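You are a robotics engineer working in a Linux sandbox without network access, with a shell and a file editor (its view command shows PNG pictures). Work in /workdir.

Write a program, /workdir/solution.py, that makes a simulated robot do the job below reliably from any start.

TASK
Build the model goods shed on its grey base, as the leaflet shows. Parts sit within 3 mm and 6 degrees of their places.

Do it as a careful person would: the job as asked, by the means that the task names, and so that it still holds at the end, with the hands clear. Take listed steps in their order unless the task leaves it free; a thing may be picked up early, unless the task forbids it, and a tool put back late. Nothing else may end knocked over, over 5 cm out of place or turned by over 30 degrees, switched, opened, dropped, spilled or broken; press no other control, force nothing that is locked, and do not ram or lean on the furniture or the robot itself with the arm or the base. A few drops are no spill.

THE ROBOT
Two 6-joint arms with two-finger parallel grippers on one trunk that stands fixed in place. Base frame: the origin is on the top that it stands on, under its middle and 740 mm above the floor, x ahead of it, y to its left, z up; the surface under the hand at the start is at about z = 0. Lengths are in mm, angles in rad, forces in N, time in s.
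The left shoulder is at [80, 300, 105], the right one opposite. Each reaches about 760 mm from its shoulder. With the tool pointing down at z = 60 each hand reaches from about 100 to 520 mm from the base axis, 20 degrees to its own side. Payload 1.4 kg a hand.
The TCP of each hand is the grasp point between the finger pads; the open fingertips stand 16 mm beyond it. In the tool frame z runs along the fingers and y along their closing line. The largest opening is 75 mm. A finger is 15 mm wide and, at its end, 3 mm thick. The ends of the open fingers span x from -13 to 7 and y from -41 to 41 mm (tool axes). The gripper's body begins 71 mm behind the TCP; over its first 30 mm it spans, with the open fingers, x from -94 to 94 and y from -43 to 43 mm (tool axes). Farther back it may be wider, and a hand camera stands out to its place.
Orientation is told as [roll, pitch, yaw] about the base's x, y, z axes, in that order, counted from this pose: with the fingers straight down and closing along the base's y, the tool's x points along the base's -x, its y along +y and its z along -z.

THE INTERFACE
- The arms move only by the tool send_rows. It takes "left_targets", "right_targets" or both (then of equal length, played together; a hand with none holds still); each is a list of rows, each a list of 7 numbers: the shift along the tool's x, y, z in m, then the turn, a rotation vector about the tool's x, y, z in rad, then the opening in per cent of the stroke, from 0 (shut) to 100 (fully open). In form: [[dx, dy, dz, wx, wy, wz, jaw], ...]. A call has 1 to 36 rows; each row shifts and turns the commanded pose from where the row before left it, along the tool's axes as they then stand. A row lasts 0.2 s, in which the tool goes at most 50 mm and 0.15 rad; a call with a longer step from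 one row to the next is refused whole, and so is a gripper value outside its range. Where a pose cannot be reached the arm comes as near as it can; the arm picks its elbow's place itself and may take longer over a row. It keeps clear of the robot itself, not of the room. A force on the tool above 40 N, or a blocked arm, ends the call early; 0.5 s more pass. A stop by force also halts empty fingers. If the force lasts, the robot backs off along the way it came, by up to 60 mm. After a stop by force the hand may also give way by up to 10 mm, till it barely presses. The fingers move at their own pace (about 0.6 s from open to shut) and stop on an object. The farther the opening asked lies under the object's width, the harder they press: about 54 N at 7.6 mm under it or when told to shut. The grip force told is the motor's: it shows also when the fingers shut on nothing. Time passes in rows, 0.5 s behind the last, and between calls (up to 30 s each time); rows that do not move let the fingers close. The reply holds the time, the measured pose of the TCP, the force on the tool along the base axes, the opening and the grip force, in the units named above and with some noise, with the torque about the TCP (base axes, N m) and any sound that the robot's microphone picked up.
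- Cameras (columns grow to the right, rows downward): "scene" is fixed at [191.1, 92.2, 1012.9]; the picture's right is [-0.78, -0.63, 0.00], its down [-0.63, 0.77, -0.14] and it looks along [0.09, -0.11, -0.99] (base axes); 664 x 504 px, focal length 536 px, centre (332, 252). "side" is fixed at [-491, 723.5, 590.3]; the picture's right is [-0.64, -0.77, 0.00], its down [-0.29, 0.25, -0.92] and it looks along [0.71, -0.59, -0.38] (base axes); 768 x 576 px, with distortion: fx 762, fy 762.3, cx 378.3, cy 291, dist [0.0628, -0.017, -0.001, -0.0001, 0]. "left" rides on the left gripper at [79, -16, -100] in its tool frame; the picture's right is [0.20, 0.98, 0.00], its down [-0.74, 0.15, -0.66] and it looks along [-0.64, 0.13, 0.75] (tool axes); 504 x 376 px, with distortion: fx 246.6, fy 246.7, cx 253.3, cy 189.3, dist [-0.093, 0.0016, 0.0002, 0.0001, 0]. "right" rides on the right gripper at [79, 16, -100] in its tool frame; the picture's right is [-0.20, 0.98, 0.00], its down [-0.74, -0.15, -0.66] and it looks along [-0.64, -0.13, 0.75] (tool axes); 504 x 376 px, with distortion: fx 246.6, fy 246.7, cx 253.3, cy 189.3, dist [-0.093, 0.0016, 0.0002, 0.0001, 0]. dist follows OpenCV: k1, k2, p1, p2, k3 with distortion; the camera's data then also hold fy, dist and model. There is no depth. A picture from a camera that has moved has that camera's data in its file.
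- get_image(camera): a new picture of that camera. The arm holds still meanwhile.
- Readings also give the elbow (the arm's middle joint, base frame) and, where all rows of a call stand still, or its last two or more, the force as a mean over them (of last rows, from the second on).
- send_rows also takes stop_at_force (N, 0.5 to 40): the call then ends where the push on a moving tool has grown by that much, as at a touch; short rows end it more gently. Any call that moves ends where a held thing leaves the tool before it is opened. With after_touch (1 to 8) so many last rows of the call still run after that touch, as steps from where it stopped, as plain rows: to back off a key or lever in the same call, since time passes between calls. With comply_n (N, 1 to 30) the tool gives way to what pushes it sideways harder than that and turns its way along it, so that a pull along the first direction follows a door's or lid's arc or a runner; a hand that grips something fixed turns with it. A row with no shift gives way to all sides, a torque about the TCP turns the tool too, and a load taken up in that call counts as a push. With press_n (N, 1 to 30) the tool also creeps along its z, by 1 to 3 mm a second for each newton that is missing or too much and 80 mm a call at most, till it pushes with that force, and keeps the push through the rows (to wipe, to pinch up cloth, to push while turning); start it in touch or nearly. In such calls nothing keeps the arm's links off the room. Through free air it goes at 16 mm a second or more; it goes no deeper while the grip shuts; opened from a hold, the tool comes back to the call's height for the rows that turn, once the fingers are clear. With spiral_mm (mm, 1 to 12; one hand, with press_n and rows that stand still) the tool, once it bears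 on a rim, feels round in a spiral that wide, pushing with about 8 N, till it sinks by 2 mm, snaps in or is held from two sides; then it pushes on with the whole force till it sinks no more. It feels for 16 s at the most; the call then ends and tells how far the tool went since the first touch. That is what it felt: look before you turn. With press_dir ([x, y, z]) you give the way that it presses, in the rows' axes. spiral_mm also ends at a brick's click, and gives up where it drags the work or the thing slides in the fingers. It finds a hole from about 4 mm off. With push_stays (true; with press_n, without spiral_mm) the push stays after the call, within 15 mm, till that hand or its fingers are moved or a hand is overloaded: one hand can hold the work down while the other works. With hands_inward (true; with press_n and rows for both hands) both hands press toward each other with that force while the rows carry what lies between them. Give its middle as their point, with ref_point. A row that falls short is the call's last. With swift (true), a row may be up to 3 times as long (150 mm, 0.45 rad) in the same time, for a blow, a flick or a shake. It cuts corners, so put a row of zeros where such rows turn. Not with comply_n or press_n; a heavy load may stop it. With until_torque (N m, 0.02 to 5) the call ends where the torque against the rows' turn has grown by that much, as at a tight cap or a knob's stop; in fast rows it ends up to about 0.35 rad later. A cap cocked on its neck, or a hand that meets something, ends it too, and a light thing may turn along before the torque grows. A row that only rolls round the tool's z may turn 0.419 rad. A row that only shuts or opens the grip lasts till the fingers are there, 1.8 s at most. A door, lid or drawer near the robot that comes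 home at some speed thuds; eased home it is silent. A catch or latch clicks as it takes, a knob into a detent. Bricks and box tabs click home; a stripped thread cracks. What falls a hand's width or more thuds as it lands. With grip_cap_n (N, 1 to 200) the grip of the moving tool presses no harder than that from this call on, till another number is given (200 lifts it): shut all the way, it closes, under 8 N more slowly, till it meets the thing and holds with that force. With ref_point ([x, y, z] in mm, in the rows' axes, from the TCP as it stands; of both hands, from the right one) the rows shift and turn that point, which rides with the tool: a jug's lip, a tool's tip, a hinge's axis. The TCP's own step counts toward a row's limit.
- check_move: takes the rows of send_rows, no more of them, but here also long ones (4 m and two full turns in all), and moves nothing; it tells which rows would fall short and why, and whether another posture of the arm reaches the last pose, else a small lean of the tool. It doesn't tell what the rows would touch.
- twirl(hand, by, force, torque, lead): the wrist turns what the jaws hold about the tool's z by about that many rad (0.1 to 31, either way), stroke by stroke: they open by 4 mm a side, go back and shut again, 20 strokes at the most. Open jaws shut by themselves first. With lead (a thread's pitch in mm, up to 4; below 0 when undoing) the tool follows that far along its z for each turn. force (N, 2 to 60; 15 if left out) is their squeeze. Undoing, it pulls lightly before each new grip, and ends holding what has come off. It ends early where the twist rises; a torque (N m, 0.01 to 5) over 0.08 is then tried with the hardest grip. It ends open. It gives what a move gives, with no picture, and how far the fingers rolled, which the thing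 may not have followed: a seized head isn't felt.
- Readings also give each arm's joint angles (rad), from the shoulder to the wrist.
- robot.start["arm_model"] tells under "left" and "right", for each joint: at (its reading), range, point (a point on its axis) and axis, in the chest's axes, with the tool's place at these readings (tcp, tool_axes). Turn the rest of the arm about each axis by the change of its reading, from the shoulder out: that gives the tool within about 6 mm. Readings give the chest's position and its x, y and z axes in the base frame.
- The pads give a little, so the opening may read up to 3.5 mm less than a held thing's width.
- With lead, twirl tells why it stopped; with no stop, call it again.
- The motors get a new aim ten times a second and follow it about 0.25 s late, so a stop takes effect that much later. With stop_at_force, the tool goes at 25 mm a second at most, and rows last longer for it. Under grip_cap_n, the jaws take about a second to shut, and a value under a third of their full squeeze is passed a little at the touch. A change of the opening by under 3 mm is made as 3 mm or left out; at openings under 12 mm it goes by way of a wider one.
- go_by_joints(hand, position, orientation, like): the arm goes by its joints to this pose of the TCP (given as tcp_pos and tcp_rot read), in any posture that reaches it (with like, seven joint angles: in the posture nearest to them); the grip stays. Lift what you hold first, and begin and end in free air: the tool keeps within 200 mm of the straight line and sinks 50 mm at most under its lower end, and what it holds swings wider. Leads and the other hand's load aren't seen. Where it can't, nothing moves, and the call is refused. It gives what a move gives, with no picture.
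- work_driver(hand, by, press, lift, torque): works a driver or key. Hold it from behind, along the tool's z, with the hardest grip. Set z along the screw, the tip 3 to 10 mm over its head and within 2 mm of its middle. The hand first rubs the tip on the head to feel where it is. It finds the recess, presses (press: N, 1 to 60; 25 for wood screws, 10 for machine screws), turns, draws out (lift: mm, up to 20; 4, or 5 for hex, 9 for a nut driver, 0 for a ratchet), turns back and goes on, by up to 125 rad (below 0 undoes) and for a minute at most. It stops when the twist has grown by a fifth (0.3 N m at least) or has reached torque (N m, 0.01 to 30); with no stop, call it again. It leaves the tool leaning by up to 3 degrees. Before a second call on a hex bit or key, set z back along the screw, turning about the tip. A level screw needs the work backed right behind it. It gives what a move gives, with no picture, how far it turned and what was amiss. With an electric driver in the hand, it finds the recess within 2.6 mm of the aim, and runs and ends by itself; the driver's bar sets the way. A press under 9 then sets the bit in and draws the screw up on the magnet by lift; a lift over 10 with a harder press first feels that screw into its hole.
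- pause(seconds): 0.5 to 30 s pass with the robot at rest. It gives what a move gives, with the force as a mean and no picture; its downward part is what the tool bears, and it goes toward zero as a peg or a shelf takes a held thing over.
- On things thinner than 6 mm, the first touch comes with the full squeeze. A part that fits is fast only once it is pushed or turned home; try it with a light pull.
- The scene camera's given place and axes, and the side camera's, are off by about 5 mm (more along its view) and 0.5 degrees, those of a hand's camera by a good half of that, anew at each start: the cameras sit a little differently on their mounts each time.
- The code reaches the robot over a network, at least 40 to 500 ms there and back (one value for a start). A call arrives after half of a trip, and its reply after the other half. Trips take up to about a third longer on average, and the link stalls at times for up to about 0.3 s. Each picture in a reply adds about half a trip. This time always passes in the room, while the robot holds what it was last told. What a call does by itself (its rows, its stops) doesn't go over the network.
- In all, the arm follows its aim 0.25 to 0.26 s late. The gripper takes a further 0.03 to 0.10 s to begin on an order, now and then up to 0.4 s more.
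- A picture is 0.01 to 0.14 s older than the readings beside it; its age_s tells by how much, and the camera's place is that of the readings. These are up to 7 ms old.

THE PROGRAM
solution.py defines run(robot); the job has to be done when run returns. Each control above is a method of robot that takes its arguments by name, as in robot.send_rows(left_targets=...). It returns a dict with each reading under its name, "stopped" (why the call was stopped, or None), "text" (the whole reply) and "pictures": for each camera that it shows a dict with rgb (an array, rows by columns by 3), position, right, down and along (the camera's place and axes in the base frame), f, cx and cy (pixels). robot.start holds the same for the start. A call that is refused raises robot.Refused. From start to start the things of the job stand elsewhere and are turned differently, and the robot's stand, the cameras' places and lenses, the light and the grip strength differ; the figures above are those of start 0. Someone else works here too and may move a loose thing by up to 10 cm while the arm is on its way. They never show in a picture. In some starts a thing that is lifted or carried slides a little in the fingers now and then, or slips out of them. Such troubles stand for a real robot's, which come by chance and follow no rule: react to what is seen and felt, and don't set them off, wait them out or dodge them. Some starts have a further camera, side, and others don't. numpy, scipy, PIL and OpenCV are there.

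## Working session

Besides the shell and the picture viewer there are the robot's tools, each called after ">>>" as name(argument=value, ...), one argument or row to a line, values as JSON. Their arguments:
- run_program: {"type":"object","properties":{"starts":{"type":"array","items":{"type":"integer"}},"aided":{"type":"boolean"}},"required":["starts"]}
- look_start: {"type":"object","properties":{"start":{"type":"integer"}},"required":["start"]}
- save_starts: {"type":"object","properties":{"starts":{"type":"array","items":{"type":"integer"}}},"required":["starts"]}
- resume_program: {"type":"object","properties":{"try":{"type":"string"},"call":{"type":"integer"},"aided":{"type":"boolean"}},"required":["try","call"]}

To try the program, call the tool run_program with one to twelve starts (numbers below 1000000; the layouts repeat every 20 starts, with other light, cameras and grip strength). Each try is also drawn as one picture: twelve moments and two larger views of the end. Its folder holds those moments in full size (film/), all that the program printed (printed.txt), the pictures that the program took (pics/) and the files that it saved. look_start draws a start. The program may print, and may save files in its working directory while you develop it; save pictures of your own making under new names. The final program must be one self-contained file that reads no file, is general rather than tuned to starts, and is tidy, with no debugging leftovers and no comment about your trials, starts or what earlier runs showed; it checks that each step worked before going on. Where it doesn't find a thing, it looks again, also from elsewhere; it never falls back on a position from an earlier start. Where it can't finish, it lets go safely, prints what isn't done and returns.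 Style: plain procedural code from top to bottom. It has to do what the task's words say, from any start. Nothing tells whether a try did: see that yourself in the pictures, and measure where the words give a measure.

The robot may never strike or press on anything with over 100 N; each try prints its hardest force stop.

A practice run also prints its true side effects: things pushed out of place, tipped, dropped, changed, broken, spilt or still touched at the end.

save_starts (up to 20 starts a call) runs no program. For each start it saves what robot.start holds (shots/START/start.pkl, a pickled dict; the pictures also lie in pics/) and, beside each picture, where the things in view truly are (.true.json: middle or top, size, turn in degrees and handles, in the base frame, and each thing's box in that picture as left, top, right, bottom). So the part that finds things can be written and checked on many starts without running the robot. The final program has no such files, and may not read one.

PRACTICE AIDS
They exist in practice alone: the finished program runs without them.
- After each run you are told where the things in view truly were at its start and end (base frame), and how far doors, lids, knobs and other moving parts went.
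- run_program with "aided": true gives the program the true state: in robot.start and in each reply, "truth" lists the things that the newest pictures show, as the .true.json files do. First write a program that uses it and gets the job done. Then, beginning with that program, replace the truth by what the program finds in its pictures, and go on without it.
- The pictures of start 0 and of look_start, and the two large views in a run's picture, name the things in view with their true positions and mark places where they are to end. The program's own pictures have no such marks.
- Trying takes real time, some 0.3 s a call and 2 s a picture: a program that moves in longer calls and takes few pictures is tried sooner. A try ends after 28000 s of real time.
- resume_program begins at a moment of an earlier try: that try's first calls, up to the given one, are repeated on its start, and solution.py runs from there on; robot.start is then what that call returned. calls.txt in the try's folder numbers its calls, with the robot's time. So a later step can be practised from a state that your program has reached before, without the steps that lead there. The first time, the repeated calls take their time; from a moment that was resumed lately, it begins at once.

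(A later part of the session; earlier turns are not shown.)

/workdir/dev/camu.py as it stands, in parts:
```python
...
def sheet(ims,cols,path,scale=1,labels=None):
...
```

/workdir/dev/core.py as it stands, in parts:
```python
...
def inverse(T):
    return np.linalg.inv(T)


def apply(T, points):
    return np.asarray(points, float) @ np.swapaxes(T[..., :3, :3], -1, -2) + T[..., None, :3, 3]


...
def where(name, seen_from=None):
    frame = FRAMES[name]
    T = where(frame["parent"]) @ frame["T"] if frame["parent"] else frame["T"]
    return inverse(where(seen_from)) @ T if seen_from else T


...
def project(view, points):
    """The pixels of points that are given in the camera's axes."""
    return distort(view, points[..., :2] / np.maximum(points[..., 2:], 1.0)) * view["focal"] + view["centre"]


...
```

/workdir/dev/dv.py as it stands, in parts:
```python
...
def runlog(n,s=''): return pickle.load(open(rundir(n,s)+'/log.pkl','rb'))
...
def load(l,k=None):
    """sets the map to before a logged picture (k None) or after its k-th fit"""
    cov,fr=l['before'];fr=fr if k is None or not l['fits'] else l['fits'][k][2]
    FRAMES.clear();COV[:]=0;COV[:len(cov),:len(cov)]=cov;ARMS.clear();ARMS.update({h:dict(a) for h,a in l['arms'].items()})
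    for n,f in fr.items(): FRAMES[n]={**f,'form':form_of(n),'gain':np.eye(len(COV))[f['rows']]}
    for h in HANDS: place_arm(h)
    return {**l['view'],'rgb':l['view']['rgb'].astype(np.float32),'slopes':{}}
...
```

```bash
cd /workdir; cat dev/src/f_arms.py dev/src/g_plan.py
```

```text
# ---------------------------------------------------------------- the arms

HANDS = {"left": 1, "right": -1}
ARMS = {}
FOOT = (60.0, 300.0, 105.0)
SHOULDER, UPPER_ARM, FOREARM, FOREARM_BEND, WRIST = 20.0, 264.0, 252.24, 0.2402, 74.1
DOWN = np.diag([-1.0, 1.0, -1.0, 1.0])
WRIST_TO_TCP = at(44.0, 0.0, 166.2)
LOWEST = np.array([-2.58, -1.536, 0.45, -1.536, -1.536, -2.059])
HIGHEST = np.array([2.58, 2.059, 3.054, 1.536, 1.536, 2.059])
FRICTION = np.array([0.006, 0.019, 0.017, 0.014, 0.012, 0.011])  # how far each joint trails its aim
STROKE = 75.0
ERROR_KINDS = {"zero": [0.02, 0.04, 0.04, 0.05, 0.04, 0.03],
               "sag": [1e-4, 0.008, 0.008, 0.012, 0.012, 1e-4],
               "play": [0.003, 1e-4, 1e-4, 0.001, 0.001, 0.001]}
UNMODELLED = spread(1.0, 1.0, 1.0, 0.25, 0.25, 0.25)
JITTER = spread(0.4, 0.4, 0.3, 0.08, 0.08, 0.08)


def links(q):
    """The poses of upper arm, forearm, wrist and TCP on the arm's foot, at these joint angles."""
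    q = np.moveaxis(q, -1, 0)
    upper = turn("z", q[0]) @ at(x=SHOULDER) @ turn("y", q[1])
    fore = upper @ at(z=UPPER_ARM) @ turn("y", q[2] - FOREARM_BEND)
    wrist = fore @ at(z=FOREARM) @ turn("y", q[3] + FOREARM_BEND) @ at(z=WRIST) @ turn("y", -np.pi)
    return upper, fore, wrist, wrist @ turn("x", q[4]) @ turn("z", q[5]) @ DOWN @ WRIST_TO_TCP


def joints_for(T):
    """The joint angles for these poses of the TCP on the arm's foot; nan where out of reach."""
    W = T @ inverse(WRIST_TO_TCP) @ DOWN
    heading = np.arctan2(W[..., 1, 3], W[..., 0, 3])
    M = turn("z", -heading) @ W
    pitch = np.arctan2(M[..., 0, 2], M[..., 2, 2]) + np.pi
    out, up = M[..., 0, 3] - SHOULDER - WRIST * np.sin(pitch), M[..., 2, 3] - WRIST * np.cos(pitch)
    cosine = (out ** 2 + up ** 2 - UPPER_ARM ** 2 - FOREARM ** 2) / (2 * UPPER_ARM * FOREARM)
    bend = np.arccos(np.where(np.abs(cosine) < 1, cosine, np.nan))
    shoulder = np.arctan2(out, up) - np.arctan2(FOREARM * np.sin(bend), UPPER_ARM + FOREARM * np.cos(bend))
    return np.stack([heading, shoulder, bend + FOREARM_BEND, pitch - shoulder - bend - FOREARM_BEND,
                     np.arcsin(np.clip(-M[..., 1, 2], -1, 1)), np.arctan2(M[..., 1, 0], M[..., 1, 1])], -1)


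def jacobian(q):
    """The shift and turn of the TCP, in the tool's axes, for each joint's turn."""
    D = inverse(links(q)[3]) @ links(q + 1e-5 * np.eye(6))[3]
    return np.c_[D[:, :3, 3], D[:, 2, 1], D[:, 0, 2], D[:, 1, 0]].T / 1e-5


def foot_of(hand):
    return at(FOOT[0], FOOT[1] * HANDS[hand], FOOT[2])


def joints_at(hand, T):
    """The true joint angles that bring the TCP to these poses of the map."""
    return joints_for(inverse(where(hand + " foot")) @ T @ inverse(FRAMES[hand]["T"]))


def error_sizes(q, side):
    """How strongly each kind of joint error acts: always, by the hand's lever, by the last move."""
    heights = apply(links(q + 1e-4 * np.eye(7, 6))[3], [(-30, 0, -110)])[:, 0, 2]
    return {"zero": np.ones(6), "sag": (heights[6] - heights[:6]) / 1e-4 / 300, "play": side}


def joint_errors(hand, q, side):
    """How far the joints truly are from their readings."""
    return sum(FRAMES[f"{hand} {kind}"]["errors"] * size for kind, size in error_sizes(q, side).items())


def place_arm(hand):
    """Sets the arm's frame by its readings and by what is known of their errors."""
    arm = ARMS[hand]
    arm["q"] = arm["read"] + joint_errors(hand, arm["read"], arm["side"])
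    sizes, J = error_sizes(arm["read"], arm["side"]), jacobian(arm["q"])
    FRAMES[hand + " arm"].update(T=links(arm["q"])[3],
                                 gain=sum(J * size @ FRAMES[f"{hand} {kind}"]["gain"] for kind, size in sizes.items()))


def room_in_joints(hand, q):
    """How far the joints stay inside their ranges, truly and by their readings."""
    read = q - FRAMES[hand + " zero"]["errors"]
    room = np.minimum(np.minimum(q, read - FRICTION) - LOWEST, HIGHEST - np.maximum(q, read + FRICTION))
    return np.nan_to_num(room.min(-1), nan=-1.0)


def take_joints(hand, read):
    """Takes in new joint readings; what the error model misses fades as the posture changes."""
    arm, rows = ARMS[hand], FRAMES[hand]["rows"]
    way = length(read - arm["read"])
    if way > 0.003:
        kept = np.exp(-way / 0.8)
        FRAMES[hand]["T"] = nudge(kept * offset(np.eye(4), FRAMES[hand]["T"]))
        COV[rows, :] *= kept
        COV[:, rows] *= kept
        loosen(hand, (1 - kept ** 2) * UNMODELLED + JITTER)
    arm["read"] = read
    place_arm(hand)


def read_pose(reply, hand):
    turned = Rotation.from_euler("xyz", reply[hand + "_tcp_rot"]).as_matrix()
    return pose(turned, reply[hand + "_tcp_pos"]) @ DOWN


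def take_readings(reply):
    for hand, arm in ARMS.items():
        take_joints(hand, joints_for(inverse(foot_of(hand)) @ read_pose(reply, hand)))
        arm["opening"] = reply[hand + "_opening"]
        for side in (-1, 1):
            put(f"{hand} finger {side}", at(y=side * arm["opening"] / 2), spread(0, 0.3, 0, 0, 0, 0), hand, FINGERS[side])


def enter_arms(start):
    for hand in HANDS:
        T = read_pose(start, hand)
        ARMS[hand] = {"read": joints_for(inverse(foot_of(hand)) @ T), "side": np.zeros(6), "bias": np.zeros(6), "band": FRICTION,
                      "jaw": STROKE, "held": None, "mount": inverse(T) @ camera_pose(start["pictures"][hand])}
        for kind, sizes in ERROR_KINDS.items():
            put(f"{hand} {kind}", np.eye(4), np.diag(np.square(sizes)))
        put(hand + " foot", foot_of(hand), spread(20, 20, 20, 0.4, 0.4, 0))
        put(hand + " arm", np.eye(4), np.zeros((6, 6)), hand + " foot")
        put(hand, np.eye(4), UNMODELLED, hand + " arm")
        put(hand + " camera", ARMS[hand]["mount"], spread(2.2, 2.2, 2.8, 0.3, 0.3, 0.3), hand)
    take_readings(start)
    for hand in HANDS:
        settle(hand, where(hand), (6, 6, 6, 30, 30, 30))


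# ---------------------------------------------------------------- moving

def set_aim(robot, hand):
    """Makes the pose that the arm reads its commanded pose, from which the next rows count."""
    arm = ARMS[hand]
    arm["aim"] = np.clip(arm["read"], LOWEST + 0.01, HIGHEST - 0.01)
    T = foot_of(hand) @ links(arm["aim"])[3] @ DOWN
    try:
        take_readings(robot.go_by_joints(hand=hand, position=T[:3, 3].tolist(),
                                         orientation=Rotation.from_matrix(T[:3, :3]).as_euler("xyz").tolist()))
    except robot.Refused:
        pass


def send_aims(robot, hand, aims, rest, **options):
    """Plays these joint aims as rows. False if the robot ended that early."""
    arm, rows = ARMS[hand], []
    jaw = float(np.clip(arm["jaw"] / STROKE, 0, 1) * 100)
    for aim in aims:
        T = links(np.linspace(arm["aim"], aim, 9))[3]
        count = int(max(max(length(step[:3]) / 42, length(step[3:]) / 0.13) for step in map(offset, T, T[1:])) * 8) + 1
        T = links(np.linspace(arm["aim"], aim, count + 1))[3]
        rows += [[*(step * (0.001, 0.001, 0.001, 1, 1, 1)).tolist(), jaw] for step in map(offset, T, T[1:])]
        arm["aim"] = aim
    rows += [[0.0] * 6 + [jaw]] * rest
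    for first in range(0, len(rows), 36):
        reply = robot.send_rows(**{hand + "_targets": rows[first:first + 36]}, **options)
        take_readings(reply)
        if reply["stopped"] or "out of reach" in reply["text"]:
            set_aim(robot, hand)
            return False
    return True


def aims_along(hand, path):
    """The aims that lead the true joints along a path: each leads its joint by the friction."""
    arm = ARMS[hand]
    here, aim, aims = arm["q"], arm["aim"], []
    for q in path:
        moves = np.abs(q - here) > 0.0015
        side = np.where(moves, np.sign(q - here), arm["side"])
        lead = side * arm["band"] + arm["bias"] - joint_errors(hand, q - arm["q"] + arm["read"], side)
        if (side != arm["side"]).any():
            aims.append(np.where(moves, here + lead - 0.15 * side * arm["band"], aim))
        here, aim, arm["side"] = np.where(moves, q, here), np.where(moves, q + lead, aim), side
        aims.append(aim)
    return np.clip(aims, LOWEST + 0.003, HIGHEST - 0.003)


def follow(robot, hand, path, rest=3, free=True):
    """Leads the arm along a path of true joint angles; in free air, learns how far it trails."""
    arm = ARMS[hand]
    before = arm["read"]
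    done = send_aims(robot, hand, aims_along(hand, path), rest)
    if done and free and rest > 1:
        trailed = arm["aim"] - arm["read"] - arm["side"] * arm["band"] - arm["bias"]
        trailed = np.clip(trailed, -0.008, 0.008) * (np.abs(arm["read"] - before) > 0.003)
        arm["bias"] = arm["bias"] + 0.2 * trailed
        arm["band"] = np.clip(arm["band"] + 0.12 * trailed * arm["side"], 0.4 * FRICTION, 2 * FRICTION)
    return done


def line(hand, A, B, step=12.0):
    """The joint angles along a straight line of the TCP, without its first pose."""
    way = offset(A, B)
    count = int(max(length(way[:3]) / step, length(way[3:]) / 0.08)) + 1
    return joints_at(hand, np.array([A @ nudge(way * k / count) for k in range(1, count + 1)]))


def go_straight(robot, hand, T, step=12.0, **options):
    path = line(hand, where(hand), T, step)
    return not np.isnan(path).any() and follow(robot, hand, path, **options)


def set_jaws(robot, hand, opening, **options):
    ARMS[hand]["jaw"] = opening
    return send_aims(robot, hand, [], 2, **options)


# ---------------------------------------------------------------- keeping clear

def finger_balls():
    """Balls (x, y, z, radius) that fill the finger on the +y side, with its pad at y = 0."""
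    heights, backs, thicknesses = np.array(FINGER_SECTIONS[::-1])[:, [0, 2, 4]].T
    balls = []
    for z in (13.5, 8, 1, -7, -16, -27, -40, -55, -72):
        radius = max(np.interp(z, heights, thicknesses) / 2, 2.0)
        front, back = 7.5 - radius, np.interp(z, heights, backs) + 0.7 * radius
        count = int((front - back) / max(8.0, 1.6 * radius)) + 2
        balls += [(x, radius, z, radius) for x in np.linspace(back, front, count)]
    return np.array(balls)


FINGER_BALLS = finger_balls()
BODY_BALLS = np.array([(x, y, -80, 22) for x in (-72, -44, -14) for y in (-25, 0, 25)]
                      + [(-44, 0, -125, 32), (-44, 0, -166, 34), (0, 0, -135, 14), (40, 0, -122, 16), (80, 0, -108, 22)], float)
LINK_BALLS = [np.array(balls, float) for balls in (
    [(0, 0, z, 42) for z in (90, 150, 210, 264)],
    [(-30, 0, z, 40) for z in (40, 100, 160, 220)],
    [(0, 0, WRIST, 42), (0, 0, 35, 36), (62, 0, 18, 40)])]
FIXTURES = {}


def hand_balls(hand, opening):
    fingers = FINGER_BALLS + (0, opening / 2, 0, 0)
    body = BODY_BALLS.copy()
    body[-2:, 1] = HANDS[hand] * np.array([-8, -16])
    return np.concatenate([fingers, fingers * (1, -1, 1, 1), body])


def moved_hull(planes, T):
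    normals = planes[:, :3] @ T[:3, :3].T
    return np.c_[normals, planes[:, 3] - normals @ T[:3, 3]]


def obstacles(skip=()):
    """The planes of all convex hulls in the room, apart from these things and what the hands hold."""
    hulls = [hull for some in FIXTURES.values() for hull in some]
    for name in things():
        if name not in skip and not set(lineage(name)) & set(HANDS):
            hulls += [moved_hull(planes, where(name)) for planes in FRAMES[name]["form"]["hulls"]]
    return hulls


def gaps(centres, radii, hulls):
    """For each set of balls, the least gap to these hulls."""
    points = centres.reshape(-1, 3).T.astype(np.float32)
    least = np.full(points.shape[1], 1e3, np.float32)
    for planes in hulls:
        planes = planes.astype(np.float32)
        least = np.minimum(least, (planes[:, :3] @ points + planes[:, 3:]).max(0))
    return (least.reshape(centres.shape[:-1]) - radii).min(-1)


def clearance(hand, q, opening, hulls, load=None):
    """The least gap, at each of these joint angles, between the room and the arm with its load,
    which is given as points in the tool's axes."""
    *arm, tool = [where(hand + " foot") @ T for T in links(q)]
    balls = hand_balls(hand, opening)
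    if load is not None:
        balls = np.concatenate([np.c_[load, np.zeros(len(load))], balls])
    centres = np.concatenate([apply(T, some[:, :3]) for T, some in zip([tool @ FRAMES[hand]["T"], *arm], [balls, *LINK_BALLS])], -2)
    radii = np.concatenate([some[:, 3] for some in [balls, *LINK_BALLS]])
    body = slice(len(balls) - len(BODY_BALLS), len(balls))
    upper_arm = centres[..., None, len(balls):len(balls) + 4, :]
    own = (length(centres[..., body, None, :] - upper_arm).min(-1) - radii[body]).min(-1) - 50
    beyond_shoulder = np.arange(len(radii)) != len(balls)
    return np.minimum(own, gaps(centres[..., beyond_shoulder, :], radii[beyond_shoulder], hulls))


def load_of(hand):
    name = ARMS[hand]["held"]
    return apply(where(name, hand), FRAMES[name]["form"]["outline"]) if name else None


def route(hand, goal):
    """Joint angles to pass on the way to the goal, high enough to clear the room; None if none do."""
    start, hulls, load = ARMS[hand]["q"], obstacles(), load_of(hand)
    opening = max(ARMS[hand]["opening"], ARMS[hand]["jaw"])
    ends = clearance(hand, np.array([start, goal]), opening, hulls, load)
    raised = [(a, b) for a in (0, 0.12, 0.25, 0.45) for b in (0, 0.12, 0.25, 0.45)]
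    vias = np.array([start, goal]) - np.array(raised)[..., None] * (0, 1, 0, 0, 0, 0)
    best = None
    for _ in range(6):
        corners = np.concatenate([np.tile(start, (len(vias), 1, 1)), vias, np.tile(goal, (len(vias), 1, 1))], 1)
        q = np.concatenate([np.linspace(corners[:, k], corners[:, k + 1], count, axis=1) for k, count in enumerate((8, 30, 8))], 1)
        way = np.cumsum(length(np.diff(q, axis=1, prepend=q[:, :1]) * (1, 1, 1, 0.6, 0.6, 0.3)), 1) * 330
        wanted = np.minimum(ends[0] + 0.25 * way, ends[1] + 0.25 * (way[:, -1:] - way)) - 2
        lack = (np.minimum(wanted, 25.0) - clearance(hand, q, opening, hulls, load)).max(1)
        cost = way[:, -1] + 60 * np.maximum(lack, 0) + 1e4 * (room_in_joints(hand, vias).min(1) < -0.03)
        k = cost.argmin()
        if best is None or cost[k] < best[0]:
            best = cost[k], lack[k], vias[k]
        if best[1] <= 1:
            break
        vias = best[2] + RANDOM.normal(size=(24, 2, 6)) * (0.12, 0.15, 0.2, 0.2, 0.1, 0.2) * RANDOM.uniform(0.2, 1.5, (24, 1, 1))
    return [*best[2], goal] if best[1] < 8 else None


def travel(robot, hand, goal):
    """Brings the arm to these joint angles, clear of the room."""
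    path = None if np.isnan(goal).any() else route(hand, goal)
    return path is not None and follow(robot, hand, np.repeat(path, (2, 2, 1), axis=0))


def parked(hand):
    return np.array([1.9 * HANDS[hand], -0.45, 1.75, 1.3, 0.0, 0.0])


def park(robot, hand):
    return np.abs(ARMS[hand]["q"] - parked(hand)).max() < 0.2 or travel(robot, hand, parked(hand))


def enter_fixtures(scene_camera):
    """The table, the arms' columns and the trunk with the pole that leans toward the fixed camera."""
    FIXTURES["table"] = [np.array([[0, 0, 1.0, 0]])]
    FIXTURES["trunk"] = [drum(52, (0, 110), "lead", sides=10)["planes"],
                         solid([(x + k * scene_camera[0], y + k * scene_camera[1], k * scene_camera[2])
                                for x in (-45, 45) for y in (-45, 45) for k in (0, 0.6)], "lead")["planes"]]
    FIXTURES["columns"] = [moved_hull(part["planes"], at(FOOT[0], FOOT[1] * side)) for side in HANDS.values()
                           for part in (drum(55, (0, 140), "lead", sides=10), block(70, 204, (0, 8), "lead"))]
```

```bash
cd /workdir; cat dev/src/h_look.py dev/src/i_grasp.py dev/dv.py; cat solution.py
```

```text
# ---------------------------------------------------------------- looking

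def picture(robot, hand):
    shot = robot.get_image(camera=hand)["pictures"][hand]
    take_joints(hand, joints_for(inverse(foot_of(hand)) @ camera_pose(shot) @ inverse(ARMS[hand]["mount"])))
    return make_view(hand + " camera", shot)


def confirm(view, names, share=0.55, count=25):
    """Fits these things to the picture, and keeps the fit if enough of their edges show."""
    before = remember()
    counts, shares = np.array(list(fit(view, names).values())).T
    good = counts.sum() >= count and counts @ shares >= share * counts.sum()
    if not good:
        recall(before)
    return good


# ---------------------------------------------------------------- choosing a grasp

# Where the fingers may take each kind of part: the point, the turn of their closing line from
# the part's y axis, and the part's width there.
HOLDS = {
    "post": [((0, 0, 60), 0, 16), ((0, 0, 60), 90, 16)],
    "plain": [((x, 0, 52), 0, 6) for x in (-6, 6)],
    "window": [((x, 0, 62), 0, 6) for x in (-6, 6)],
    "door": [((x, 0, 60), 0, 6) for x in (-6, 6)],
    "gable": [((0, 0, 72), 0, 6)],
    "partition": [((0, 0, 72), 0, 6)],
    "beam": [((x, 0, 18), 0, 10) for x in (-30, 0, 30)],
    "roof": [((x, 0, 52), 0, 22) for x in (-49, 49)],
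}
LIFT = 45.0


def kind_of(name):
    return name.rstrip(" 0123456789")


def grasps(kind):
    """All poses of the TCP on a part of this kind, and the part's width at each."""
    tilts = turn("y", np.arange(-180, 180, 10) * DEG) @ DOWN
    poses = [at(*point, yaw=(across + half) * DEG) @ tilts for point, across, _ in HOLDS[kind] for half in (0, 180)]
    return np.concatenate(poses), np.repeat([width for *_, width in HOLDS[kind]], 2 * len(tilts))


def ease(hand, poses, heights, openings, hulls):
    """How well the hand gets to each pose from above: up to 1, and below 0 if it does not."""
    q = joints_at(hand, at(z=np.array(heights), yaw=np.zeros(len(heights))) @ poses[:, None])
    room = room_in_joints(hand, q).min(1)
    worth = np.full(len(poses), -9.0)
    for opening in np.unique(openings):
        some = (room > 0.005) & (poses[:, 2, 2] < -0.4) & (openings == opening)
        if some.any():
            gap = clearance(hand, q[some], opening, hulls).min(1)
            tilt = np.abs(np.arcsin(-poses[some, 2, 0]) - 10 * DEG)
            worth[some] = np.where(gap > 1, np.minimum(gap, 12) / 24 + np.minimum(room[some], 0.12) / 0.24, gap - 2) * (1 - 0.4 * tilt)
    return worth


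def choose_grasp(name, targets, entry):
    """The best hand, grasp and target for bringing a part to one of these poses, with their worth."""
    poses, widths = grasps(kind_of(name))
    hulls, best = obstacles([name]), (-np.inf,)
    for hand in HANDS:
        taking = ease(hand, where(name) @ poses, (0, LIFT / 2, LIFT), widths + 20, hulls)
        for target in targets:
            giving = ease(hand, target @ poses, (0, entry / 2, entry + 18), widths + 8, hulls)
            worth = np.minimum(taking, giving) + 0.2 * np.maximum(taking, giving) * (np.minimum(taking, giving) > 0)
            k = worth.argmax()
            if worth[k] > best[0]:
                best = worth[k], hand, poses[k], widths[k], target
    return best
"""dev harness: the core plus logging, aided map, overlays"""
import glob,pickle,json,sys,time,os
sys.path.insert(0,'/workdir/dev')
for _f in sorted(glob.glob('/workdir/dev/src/[a-z]_*.py')): exec(compile(open(_f).read(),_f,'exec'))
from camu import sheet,start
np.set_printoptions(precision=2,suppress=True,linewidth=200)
KIND={'goods shed base':'base','grooved timber post':'post','door panel':'door','window panel':'window','plain brick panel':'plain','plastered partition':'partition','brick gable':'gable','ridge beam':'beam','slate roof':'roof'}
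def truth_of(s): return json.load(open(f'/workdir/shots/{s%20}/pics/000_scene.true.json'))['things']
def aided_map(truth,leaf=((470,257),(507,-143))):
    x,y=truth[1]['centre'][0]+25,truth[1]['centre'][1]-48
    put('mat',at(x+98,y+225),spread(3,3,.1,.01,.01,.1),form=FORMS['mat'])
    put('post rack',at(x,y),spread(.5,.5,.1,.02,.02,.2),form=FORMS['post rack']);put('wall rack',at(x+45,y+450),spread(2,2,.1,.02,.02,.2),form=FORMS['wall rack'])
    n={}
    for t in truth:
        k=KIND[t['name']];n[k]=n.get(k,0)+1;name=f'{k} {n[k]}' if k in('post','window','gable') else k
        put(name,at(*t['centre'][:2],t['foot_top_z'][0],t['yaw']*DEG),spread(.7,.7,.1,.05,.05,.6) if k in('base','roof','beam') else spread(.6,.6,.1,.2,.2,.6),form=FORMS[k])
    A,B=np.array(leaf,float);u=unit(B-A);m=np.array([-u[1],u[0]])
    FIXTURES['leaflet']=[solid([(*(p+m*d),z) for p in(A-5*u,B+5*u) for d,z in((0,0),(150,262),(250,0))],'paper')['planes']]
LOG=[];_picture=picture;_fit=fit;T0=time.time()
def picture(robot,hand):
    v=_picture(robot,hand);LOG.append(dict(view={**v,'rgb':v['rgb'].astype(np.uint8),'slopes':{}},hand=hand,arms={h:dict(a) for h,a in ARMS.items()},before=small(remember()),fits=[]));v['n']=len(LOG)-1;return v
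def small(m): return m[0].astype(np.float32)[:6*len(m[1]),:6*len(m[1])].copy(),{n:{k:v for k,v in f.items() if k not in('form','gain')} for n,f in m[1].items()}
def fit(view,names):
    t=time.time();r=_fit(view,names)
    if 'n' in view: LOG[view['n']]['fits'].append((names,r,small(remember())[1]))
    say('  fit',view.get('n'),{k:(int(c),round(float(s),2)) for k,(c,s) in r.items() if c},f'{time.time()-t:.1f}s');return r
OUT=[]
def say(*a):
    OUT.append(' '.join(str(x) for x in a))
    if os.path.basename(os.getcwd())=='dev': print(OUT[-1])
    else: open('say.txt','a').write(f'[{time.time()-T0:.0f}] '+OUT[-1]+'\n')
def dump(): pickle.dump(LOG,open('log.pkl','wb'))
def rundir(n,s=''): return sorted(glob.glob(f'/workdir/runs/{n:03d}_*{s}'))[0]
def runlog(n,s=''): return pickle.load(open(rundir(n,s)+'/log.pkl','rb'))
def form_of(n): return FINGERS[int(n.split()[-1])] if 'finger' in n else FORMS.get(kind_of(n))
def load(l,k=None):
    """sets the map to before a logged picture (k None) or after its k-th fit"""
    cov,fr=l['before'];fr=fr if k is None or not l['fits'] else l['fits'][k][2]
    FRAMES.clear();COV[:]=0;COV[:len(cov),:len(cov)]=cov;ARMS.clear();ARMS.update({h:dict(a) for h,a in l['arms'].items()})
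    for n,f in fr.items(): FRAMES[n]={**f,'form':form_of(n),'gain':np.eye(len(COV))[f['rows']]}
    for h in HANDS: place_arm(h)
    return {**l['view'],'rgb':l['view']['rgb'].astype(np.float32),'slopes':{}}
def overlay(view,names,s=2,crop=None,gam=0.7):
    im=(255*(view['rgb']/255)**gam).astype(np.uint8);im=cv2.resize(im,None,fx=s,fy=s,interpolation=cv2.INTER_CUBIC)
    e=expected_edges(view,names) if names else {'index':[]}
    if len(e['index']):
        px,_=edge_pixels(view,e);m,w=measure(view,e,px,2.5)
        for p,a,b in zip(px,m,w): cv2.circle(im,tuple(int(round(v*16)) for v in (p+.5)*s-.5),14,(0,255,0) if abs(a)<1 and b>.3 else (255,255,0) if b>.3 else (255,0,255),-1,cv2.LINE_AA,4)
    return im if crop is None else im[int(crop[2]*s):int(crop[3]*s),int(crop[0]*s):int(crop[1]*s)]
def show(n,idx,s=1.5,cols=3,crop=(52,452,0,260),names=None,k=-1,st='',out='a'):
    L=runlog(n,st) if isinstance(n,int) else n;ims=[]
    for i in idx:
        v=load(L[i],k);ims.append(overlay(v,[x for x in things() if 'finger' not in x or L[i]['hand'] in x] if names is None else names,s,crop))
    sheet(ims,cols,f'/workdir/v/{out}.png',1,list(idx))
def rect(view,T,ax,ra,rb,off,s=8,gam=0.6,grid=10):
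    """view of the plane of thing pose T (camera axes) spanned by axes ax=(a,b); b is up"""
    a=np.arange(ra[0],ra[1],1/s);b=np.arange(rb[1],rb[0],-1/s);A,B=np.meshgrid(a,b);P=np.full((A.size,3),float(off));P[:,ax[0]]=A.ravel();P[:,ax[1]]=B.ravel()
    m=project(view,apply(T,P)).astype(np.float32).reshape(*A.shape,2)
    im=(255*(np.clip(cv2.remap(view['rgb'],m[...,0],m[...,1],cv2.INTER_CUBIC),0,255)/255.)**gam).astype(np.uint8)
    for x in range(-200,201,grid):
        for y in range(-200,201,grid): cv2.circle(im,(int((x-ra[0])*s),int((rb[1]-y)*s)),2 if x==0 or y==0 else 1,(0,255,255),-1)
    return im
def six(x): return np.r_[x[:3],x[3:]/DEG].round(2)
def begin(robot,layout):
    enter_arms(robot.start);enter_fixtures(robot.start['pictures']['scene']['position']);aided_map(truth_of(layout))
    for h in HANDS:
        confirm(make_view(h+' camera',robot.start['pictures'][h]),[f'{h} finger -1',f'{h} finger 1'],0.3);set_aim(robot,h)
        say(h,'mount',six(offset(ARMS[h]['mount'],FRAMES[h+' camera']['T'])))
def scenery(): return [n for n in things() if not set(lineage(n))&set(HANDS)]
def simple_pick(robot,name,hand,G,width):
    ARMS[hand]['jaw']=width+20
    for k in range(2):
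        goal=at(z=LIFT)@where(name)@G
        say('travel',travel(robot,hand,joints_at(hand,goal)) if k==0 else go_straight(robot,hand,goal));v=picture(robot,hand);confirm(v,scenery());say(' off',six(offset(at(z=LIFT)@where(name)@G,where(hand))),six(doubt(hand,name)))
    go_straight(robot,hand,where(name)@G);v=picture(robot,hand);confirm(v,scenery());say(' off',six(offset(where(name)@G,where(hand))),six(doubt(hand,name)))
    set_jaws(robot,hand,0,grip_cap_n=30);send_aims(robot,hand,[],5);say('opening',ARMS[hand]['opening'])
    hang(name,hand);ARMS[hand]['held']=name;loosen(name,spread(1,1,1,1.5,1.5,1.5));g=where(name,hand)
    go_straight(robot,hand,at(z=LIFT)@where(hand),free=False);v=picture(robot,hand);confirm(v,scenery());confirm(v,[name]);say(' in hand',six(offset(g,where(name,hand))),six(doubt(name,hand)))
def view_from(robot,P,az,tilt,dist=115,row=90,hands=('left','right')):
    best=None;hulls=obstacles()
    for h in hands:
        n=400;a=az*DEG+RANDOM.normal(size=n)*0.2;t=tilt*DEG+RANDOM.normal(size=n)*0.15;d=dist*(1+0.6*RANDOM.random(n)**2);r=row+RANDOM.normal(size=n)*20
        T=turn('z',a)@turn('y',-t)@DOWN;ray=unit(np.c_[RANDOM.normal(size=n)*0.15,(r-189)/246.6,np.ones(n)])*d[:,None]
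        T[:,:3,3]=P-apply(T@FRAMES[h+' camera']['T'],ray[:,None])[:,0];q=joints_at(h,T);ok=room_in_joints(h,q)>0.03
        if not ok.any(): continue
        c=np.where(clearance(h,q[ok],75,hulls)>12,np.abs(a-az*DEG)[ok]+np.abs(t-tilt*DEG)[ok]+2*(d[ok]/dist-1),99);k=c.argmin()
        if c[k]<99 and (best is None or c[k]<best[0]): best=c[k],h,q[ok][k]
    if best is None: say('no view',P,az,tilt);return
    h=best[1];park(robot,'left' if h=='right' else 'right');ARMS[h]['jaw']=75
    if not travel(robot,h,best[2]): say('no travel');return
    v=picture(robot,h);confirm(v,scenery(),0.4);return v
import sys; sys.path.insert(0,'/workdir/dev')
from dv import *
def run(robot):
  try:
    begin(robot,16)
    FIXTURES['small']=[moved_hull(block(44,44,(0,h),'lead')['planes'],at(x,y)) for x,y,h in((462,-35,30),(297,160,22),(150,-25,48),(105,-98,34))]
    for tag,P,hands,azs,tilts in (('door',(211,227,35),('left',),(0,180,-40),(10,35)),('window',(257,227,40),('left',),(0,180),(15,)),('gable',(350,317,60),('left',),(0,180,90,-90),(5,30)),
        ('beam',(431,150,8),('left',),(0,90,-90,180),(5,35)),('pot',(297,160,10),('left',),(0,90,-90,180),(0,35)),('chimney',(150,-25,20),('left',),(-90,-135,180,-45),(0,35)),
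        ('chimney',(150,-25,20),('right',),(90,135,45,0),(0,35)),('barrel',(105,-98,15),('right',),(90,135,180),(0,35)),('vent',(462,-35,12),('right',),(0,45,90),(0,30)),('dimple',(408,-12,18),('right',),(0,90),(0,)),
        ('roof',(408,-122,45),('right',),(0,90,-90),(0,35)),('roof',(386,-218,45),('right',),(0,90,-90),(0,35))):
        for az in azs:
            for t in tilts:
                if view_from(robot,np.array(P,float),az,t,hands=hands): LOG[-1]['tag']=tag
  finally: dump()
```

```bash
cd /workdir; cat dev/camu.py; cat shots/0/pics/000_scene.true.json | head -c 3000; ls shots/0 shots/0/pics
```

```text
import numpy as np, cv2, json, pickle
from kin import *
def campose(p): 
    R=np.c_[p['right'],p['down'],p['along']];U,_,V=np.linalg.svd(R);return mk(U@V,p['position'])
def Kof(p): return np.array([[p['f'],0,p['cx']],[0,p.get('fy',p['f']),p['cy']],[0,0,1.]]),np.array(p.get('dist',[0]*5),float)
def proj(p,P,C=None):
    C=campose(p) if C is None else C
    X=(np.atleast_2d(P)-C[:3,3])@C[:3,:3];K,d=Kof(p)
    return cv2.projectPoints(X.astype(float),np.zeros(3),np.zeros(3),K,d)[0][:,0]
def ray(p,uv,C=None):
    C=campose(p) if C is None else C
    K,d=Kof(p);n=cv2.undistortPoints(np.array(uv,float).reshape(-1,1,2),K,d)[:,0]
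    return C[:3,3],np.c_[n,np.ones(len(n))]@C[:3,:3].T
def onz(p,uv,z=0,C=None):
    o,d=ray(p,uv,C);return o+d*((z-o[2])/d[:,2])[:,None]
def tri(obs):
    A=np.zeros((3,3));b=np.zeros(3)
    for o,d in obs:
        d=d.ravel()/np.linalg.norm(d);M=np.eye(3)-np.outer(d,d);A+=M;b+=M@o
    return np.linalg.solve(A,b)
def loadpic(path):
    p=json.load(open(path+'.json'));p['rgb']=cv2.imread(path+'.png')[:,:,::-1].copy();return p
def start(s): return pickle.load(open(f'/workdir/shots/{s}/start.pkl','rb'))
def sheet(ims,cols,path,scale=1,labels=None):
    h=max(i.shape[0] for i in ims);w=max(i.shape[1] for i in ims);rows=(len(ims)+cols-1)//cols
    W=np.zeros((int(h*scale)*rows,int(w*scale)*cols,3),np.uint8)
    for k,i in enumerate(ims):
        i=cv2.resize(i,(int(i.shape[1]*scale),int(i.shape[0]*scale)),interpolation=cv2.INTER_CUBIC if scale>1 else cv2.INTER_AREA)
        i=np.ascontiguousarray(i);cv2.putText(i,str(labels[k]) if labels else str(k),(3,14),0,0.5,(255,255,0),1)
        y,x=(k//cols)*int(h*scale),(k%cols)*int(w*scale);W[y:y+i.shape[0],x:x+i.shape[1]]=i
    cv2.imwrite(path,W[:,:,::-1])
{"time_s": 0.0, "things": [{"name": "goods shed base", "centre": [387.0, -42.0, 10.0], "size": [204.0, 124.0, 20.0], "yaw": 100.0, "tilt": 0, "foot_top_z": [0.0, 20.0], "box": [239, 144, 348, 267]}, {"name": "grooved timber post", "centre": [260.0, -227.0, 41.0], "size": [16.0, 16.0, 75.0], "yaw": -90.0, "tilt": 0, "foot_top_z": [4.0, 79.0], "box": [400, 156, 417, 178]}, {"name": "grooved timber post", "centre": [260.0, -275.0, 41.0], "size": [16.0, 16.0, 75.0], "yaw": -90.0, "tilt": 0, "foot_top_z": [4.0, 79.0], "box": [415, 136, 433, 159]}, {"name": "grooved timber post", "centre": [260.0, -323.0, 41.0], "size": [16.0, 16.0, 75.0], "yaw": -90.0, "tilt": 0, "foot_top_z": [4.0,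 79.0], "box": [430, 117, 449, 141]}, {"name": "grooved timber post", "centre": [310.0, -227.0, 41.0], "size": [16.0, 16.0, 75.0], "yaw": -90.0, "tilt": 0, "foot_top_z": [4.0, 79.0], "box": [380, 139, 395, 162]}, {"name": "grooved timber post", "centre": [310.0, -275.0, 41.0], "size": [16.0, 16.0, 75.0], "yaw": -90.0, "tilt": 0, "foot_top_z": [4.0, 79.0], "box": [395, 119, 411, 144]}, {"name": "grooved timber post", "centre": [310.0, -323.0, 41.0], "size": [16.0, 16.0, 75.0], "yaw": -90.0, "tilt": 0, "foot_top_z": [4.0, 79.0], "box": [410, 100, 427, 125]}, {"name": "door panel", "centre": [261.0, 127.0, 35.0], "size": [59.0, 11.0, 61.0], "yaw": -90.0, "tilt": 0, "foot_top_z": [4.0, 65.0], "box": [274, 301, 299, 329]}, {"name": "window panel", "centre": [307.0, 127.0, 35.0], "size": [59.0, 9.0, 61.0], "yaw": -90.0, "tilt": 0, "foot_top_z": [4.0, 65.0], "box": [254, 284, 281, 313]}, {"name": "window panel", "centre": [353.0, 127.0, 35.0], "size": [59.0, 9.0, 61.0], "yaw": -90.0, "tilt": 0, "foot_top_z": [4.0, 65.0], "box": [234, 268, 262, 297]}, {"name": "plain brick panel", "centre": [399.0, 127.0, 35.0], "size": [59.0, 6.0, 61.0], "yaw": -90.0, "tilt": 0, "foot_top_z": [4.0, 65.0], "box": [215, 252, 243, 282]}, {"name": "plastered partition", "centre": [261.0, 217.0, 50.0], "size": [71.0, 6.0, 92.0], "yaw": -90.0, "tilt": 0, "foot_top_z": [4.0, 96.0], "box": [238, 337, 271, 372]}, {"name": "brick gable", "centre": [330.0, 217.0, 50.0], "size": [71.0, 6.0, 92.0], "yaw": -90.0, "tilt": 0, "foot_top_z": [4.0, 96.0], "box": [207, 313, 243, 347]}, {"name": "brick gable", "centre": [400.0, 217.0, 50.0], "size": [71.0, 6.0, 92.0], "yaw": -90.0, "tilt": 0, "foot_top_z": [4.0, 96.0], "box": [177, 288, 214, 322]}, {"name": "ridge beam", "centre": [136.0, 150.0, 8.0], "size": [152.0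, 10.0, 15.0], "yaw": 77.0, "tilt": 0, "foot_top_z": [0.0, 15.0], "box": [299, 340, 367, 396]}, {"name": "slate roof", "centre": [436.0, -303.0, 26.0], "size": [164.0, 112.0, 52.0], "yaw": -77.0, "tilt": 0, "foot_top_z": [0.0, 52.0], "box": [315, 58, 401, 138]}]}shots/0:
pics
start.pkl

shots/0/pics:
000_left.json
000_left.png
000_left.true.json
000_right.json
000_right.png
000_right.true.json
000_scene.json
000_scene.png
000_scene.true.json
000_side.json
000_side.png
000_side.true.json
```

View /workdir/start0/pics/000_scene.png

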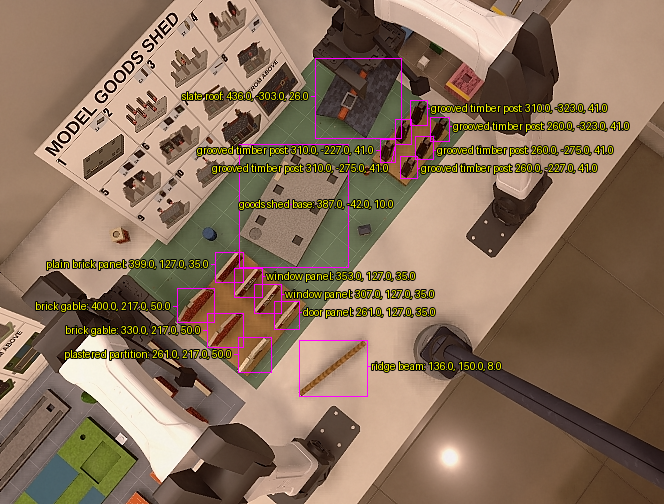

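View /workdir/start0/pics/000_side.png

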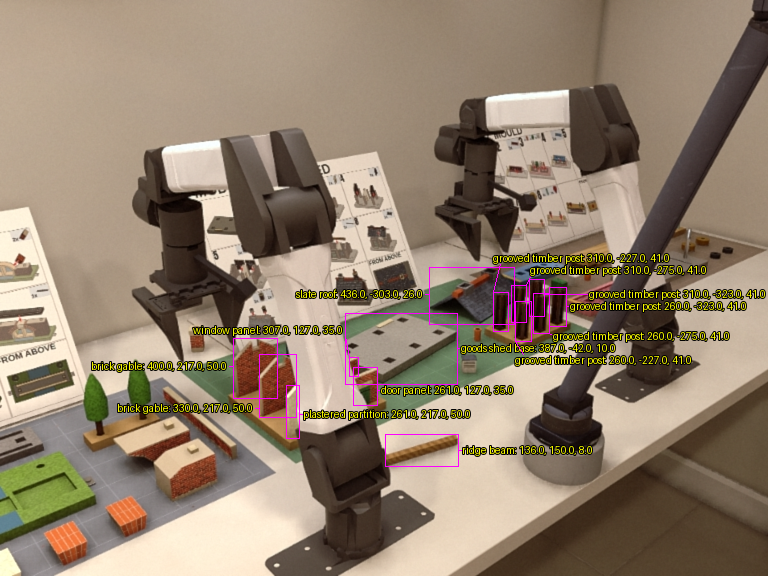

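```bash
cd /workdir/dev; ls ../v; cat > t1.py <<'E'
from dv import *
L=runlog(9)
for i,l in enumerate(L): print(i,l.get('tag'),l['hand'],end=' | ')
ims=[]
for i in range(17,46):
    v=load(L[i],-1)
    P={'pot':(297,160,10),'chimney':(150,-25,20),'barrel':(105,-98,15),'vent':(462,-35,12)}[L[i]['tag']]
    c=project(v,apply(inverse(where(v['camera'])),[P]))[0].astype(int)
    im=(255*(v['rgb']/255)**0.7).astype(np.uint8)
    im=cv2.copyMakeBorder(im,70,70,70,70,cv2.BORDER_CONSTANT)[c[1]:c[1]+140,c[0]:c[0]+140]
    ims.append(im)
sheet(ims,6,'/workdir/v/a.png',1.8,list(range(17,46)))
E
python t1.py
```

```text
a.png
b.png
leaf0.png
sc0.png
sc1.png
sc2.png
sc3.png
0 door left | 1 door left | 2 door left | 3 door left | 4 window left | 5 gable left | 6 gable left | 7 gable left | 8 gable left | 9 gable left | 10 gable left | 11 beam left | 12 beam left | 13 beam left | 14 beam left | 15 beam left | 16 beam left | 17 pot left | 18 pot left | 19 pot left | 20 pot left | 21 pot left | 22 pot left | 23 pot left | 24 chimney left | 25 chimney left | 26 chimney left | 27 chimney left | 28 chimney left | 29 chimney left | 30 chimney left | 31 chimney right | 32 chimney right | 33 chimney right | 34 chimney right | 35 chimney right | 36 chimney right | 37 chimney right | 38 chimney right | 39 barrel right | 40 vent right | 41 vent right | 42 vent right | 43 vent right | 44 vent right | 45 vent right | 46 dimple right | 47 dimple right | 48 roof right | 49 roof right | 50 roof right | 51 roof right | 52 roof right | 53 roof right | 54 roof right | 55 roof right | 56 roof right | 57 roof right | 58 roof right | 59 roof right | 
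```

View /workdir/v/a.png

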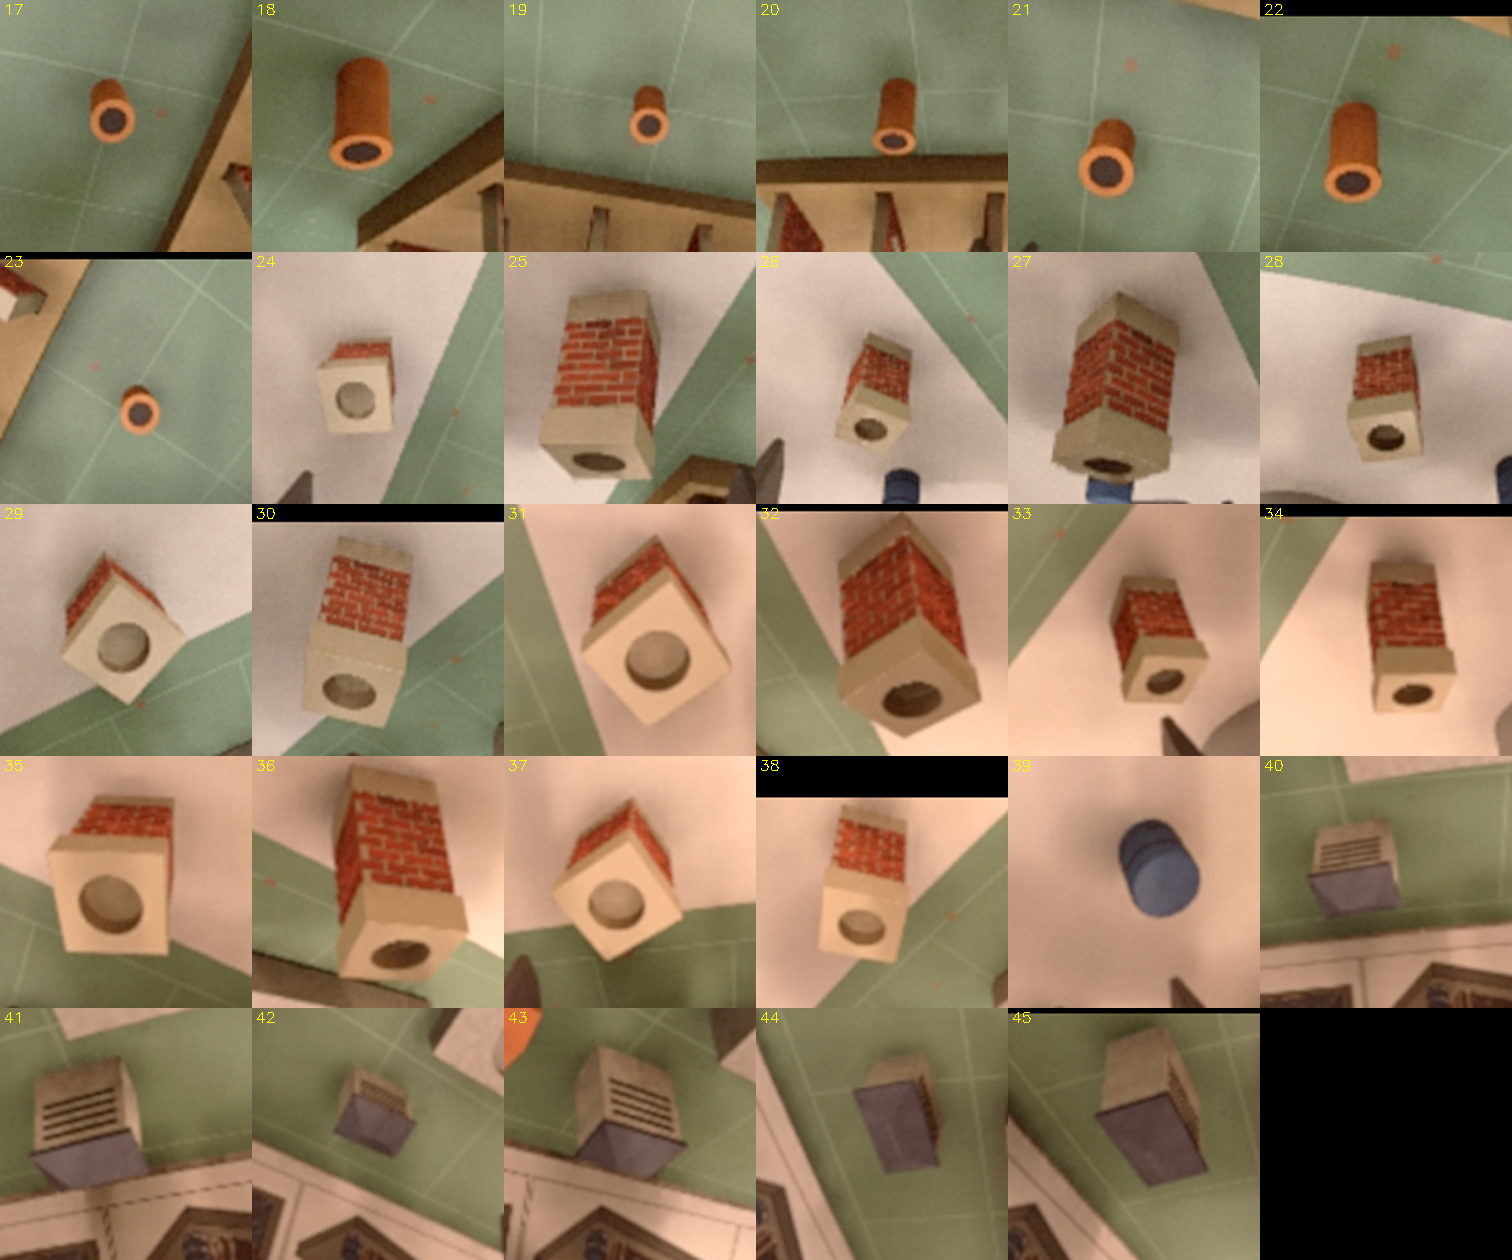

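```bash
cd /workdir/dev; cat bundle.py; cat par.json
```

```text
from lab import *
from scipy.spatial import cKDTree
def bundle(items,K,pars,things_free,iters=4,reach=(4,3,2.5,2.5),verbose=True,sig=3.):
    """items: dicts with setup() -> view, names, own (free frame names), state kept in item['state']"""
    for it in range(iters):
        F=forms(PAR)
        for n,k in K.items():
            if n in FRAMES: FRAMES[n]['form']=F[k]
        kinds=set(K.values());D={}
        for p in pars:
            G=forms({**PAR,p:PAR[p]+0.05},kinds)
            for k in kinds:
                if G[k]['planes'].shape!=F[k]['planes'].shape or np.abs(G[k]['planes']-F[k]['planes']).max()>1e-9:
                    a=np.c_[F[k]['points'],10*np.abs(F[k]['ways'])];_,j=cKDTree(np.c_[G[k]['points'],10*np.abs(G[k]['ways'])]).query(a)
                    d=G[k]['points'][j]-F[k]['points'];w=G[k]['ways'][j];d-=w*(d*w).sum(1)[:,None];d[np.linalg.norm(d,axis=1)>0.3]=0;D[p,k]=d/0.05
        trees={k:cKDTree(F[k]['points']) for k in kinds}
        n=len(pars)+6*len(things_free);H=np.eye(n)*0;b=np.zeros(n);H[:len(pars),:len(pars)]=np.eye(len(pars))/sig**2;tot=[]
        for i,t in enumerate(things_free):
            f=FRAMES[t];f.setdefault('T0',f['T'].copy());s=slice(len(pars)+6*i,len(pars)+6*i+6);I=np.linalg.inv(f['cov']);H[s,s]+=I;b[s]-=I@offset(f['T0'],f['T'])
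        for item in items:
            v,names,own=item['setup'](F);prior=[FRAMES[o]['T'].copy() for o in own]
            if 'state' in item:
                for o,T in zip(own,item['state']): FRAMES[o]['T']=T
            else: search(v,names,own[:1],np.random.default_rng(0))
            fit(v,names,own,prior);item['state']=[FRAMES[o]['T'] for o in own]
            e=expected_edges(v,names)
            if not len(e['index']): continue
            px,mv=edge_pixels(v,e,own+things_free);rc=reach[min(it,len(reach)-1)];m,w=measure(v,e,px,rc);J=np.einsum('nc,nck->nk',e['across'],mv);Jp=np.zeros((len(m),len(pars)))
            for i,nm in enumerate(names):
                s=np.flatnonzero(e['index']==i)
                if not len(s): continue
                sub={k:(x if k=='names' else x[s]) for k,x in e.items()};g=np.einsum('nc,nck->nk',sub['across'],edge_pixels(v,sub,[nm])[1])[:,:3];j=trees[K[nm]].query(sub['points'])[1]
                for q,p in enumerate(pars):
                    if (p,K[nm]) in D: Jp[s,q]=(g*D[p,K[nm]][j]).sum(1)
            W=w**2/(1+(m/(rc*0.5))**2)**2/0.6**2;no=6*len(own);Jo=J[:,:no];Js=np.c_[Jp,J[:,no:]]
            A=(Jo.T*W)@Jo;ro=Jo.T@(W*m)
            for k,o in enumerate(own):
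                I=np.linalg.inv(FRAMES[o]['cov']);A[6*k:6*k+6,6*k:6*k+6]+=I;ro[6*k:6*k+6]-=I@offset(prior[k],FRAMES[o]['T'])
            B=(Js.T*W)@Jo;Ai=np.linalg.inv(A);H+=(Js.T*W)@Js-B@Ai@B.T;b+=Js.T@(W*m)-B@Ai@ro;tot.append(np.abs(m[w>.3]))
        x=np.linalg.solve(H,b);sd=np.sqrt(np.diag(np.linalg.inv(H)))
        for q,p in enumerate(pars): PAR[p]=round(float(PAR[p]+x[q]),3)
        for i,t in enumerate(things_free): FRAMES[t]['T']=FRAMES[t]['T']@nudge(x[len(pars)+6*i:len(pars)+6*i+6])
        tot=np.concatenate(tot);print('it',it,'median miss',np.median(tot).round(3),len(tot),flush=True)
    if verbose: print(' '.join(f'{p}={PAR[p]:.2f}({sd[q]:.2f})' for q,p in enumerate(pars)))
def save(): json.dump(PAR,open('/workdir/dev/par.json','w'))
{"sx": -9.861, "sp": 68.094, "sy": 40.098, "sw": 16.262, "sd": 14.0, "bx": 204.011, "by": 124.363, "bz": 16.496, "stx0": -63.736, "stx1": -23.639, "sty0": -58.271, "sty1": -48.449, "stz": 1.5, "rx": 84.054, "ry": 136.213, "rz": 12.944, "rh": 17.896, "qx": 164.116, "qy": 169.707, "qoy": 0.0, "qz": 12.833, "pw": 15.824, "ph": 73.835, "core": 10.55, "coret": 8.178, "rib": 4.555, "ribt": 2.994, "pl": 56.855, "pt": 6.091, "pz": 59.821, "gl": 69.311, "gs": 70.722, "gz": 91.342, "gn": 5.584, "gd": 12.172, "f0": 7.222, "f1": 7.513, "f2": 7.503, "f3": 7.617, "t0": 2.404, "t1": 4.55, "t2": 7.034, "t3": 25.214, "k0": -3.508, "k1": -15.579, "k2": -28.085, "fz": 13.637, "i0": -0.252, "i1": -0.276, "i2": 0.611, "i3": 3.225, "z1": 0.238, "z2": -13.506, "z3": -57.689, "k3": -68.132, "ml": 326.002, "mw": 639.405, "rl": 165.443, "rw": 57.068, "re": 0.705, "rr": 41.107, "rgw": 7.372, "rgz": 44.35, "rgb": 35.426, "cx": 48.815, "cw": 28.18, "cv": 22.143, "cz": 49.994, "ci": 3.546, "cf": 42.0, "bl": 150.483, "bw": 10.288, "bh": 9.229}
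```

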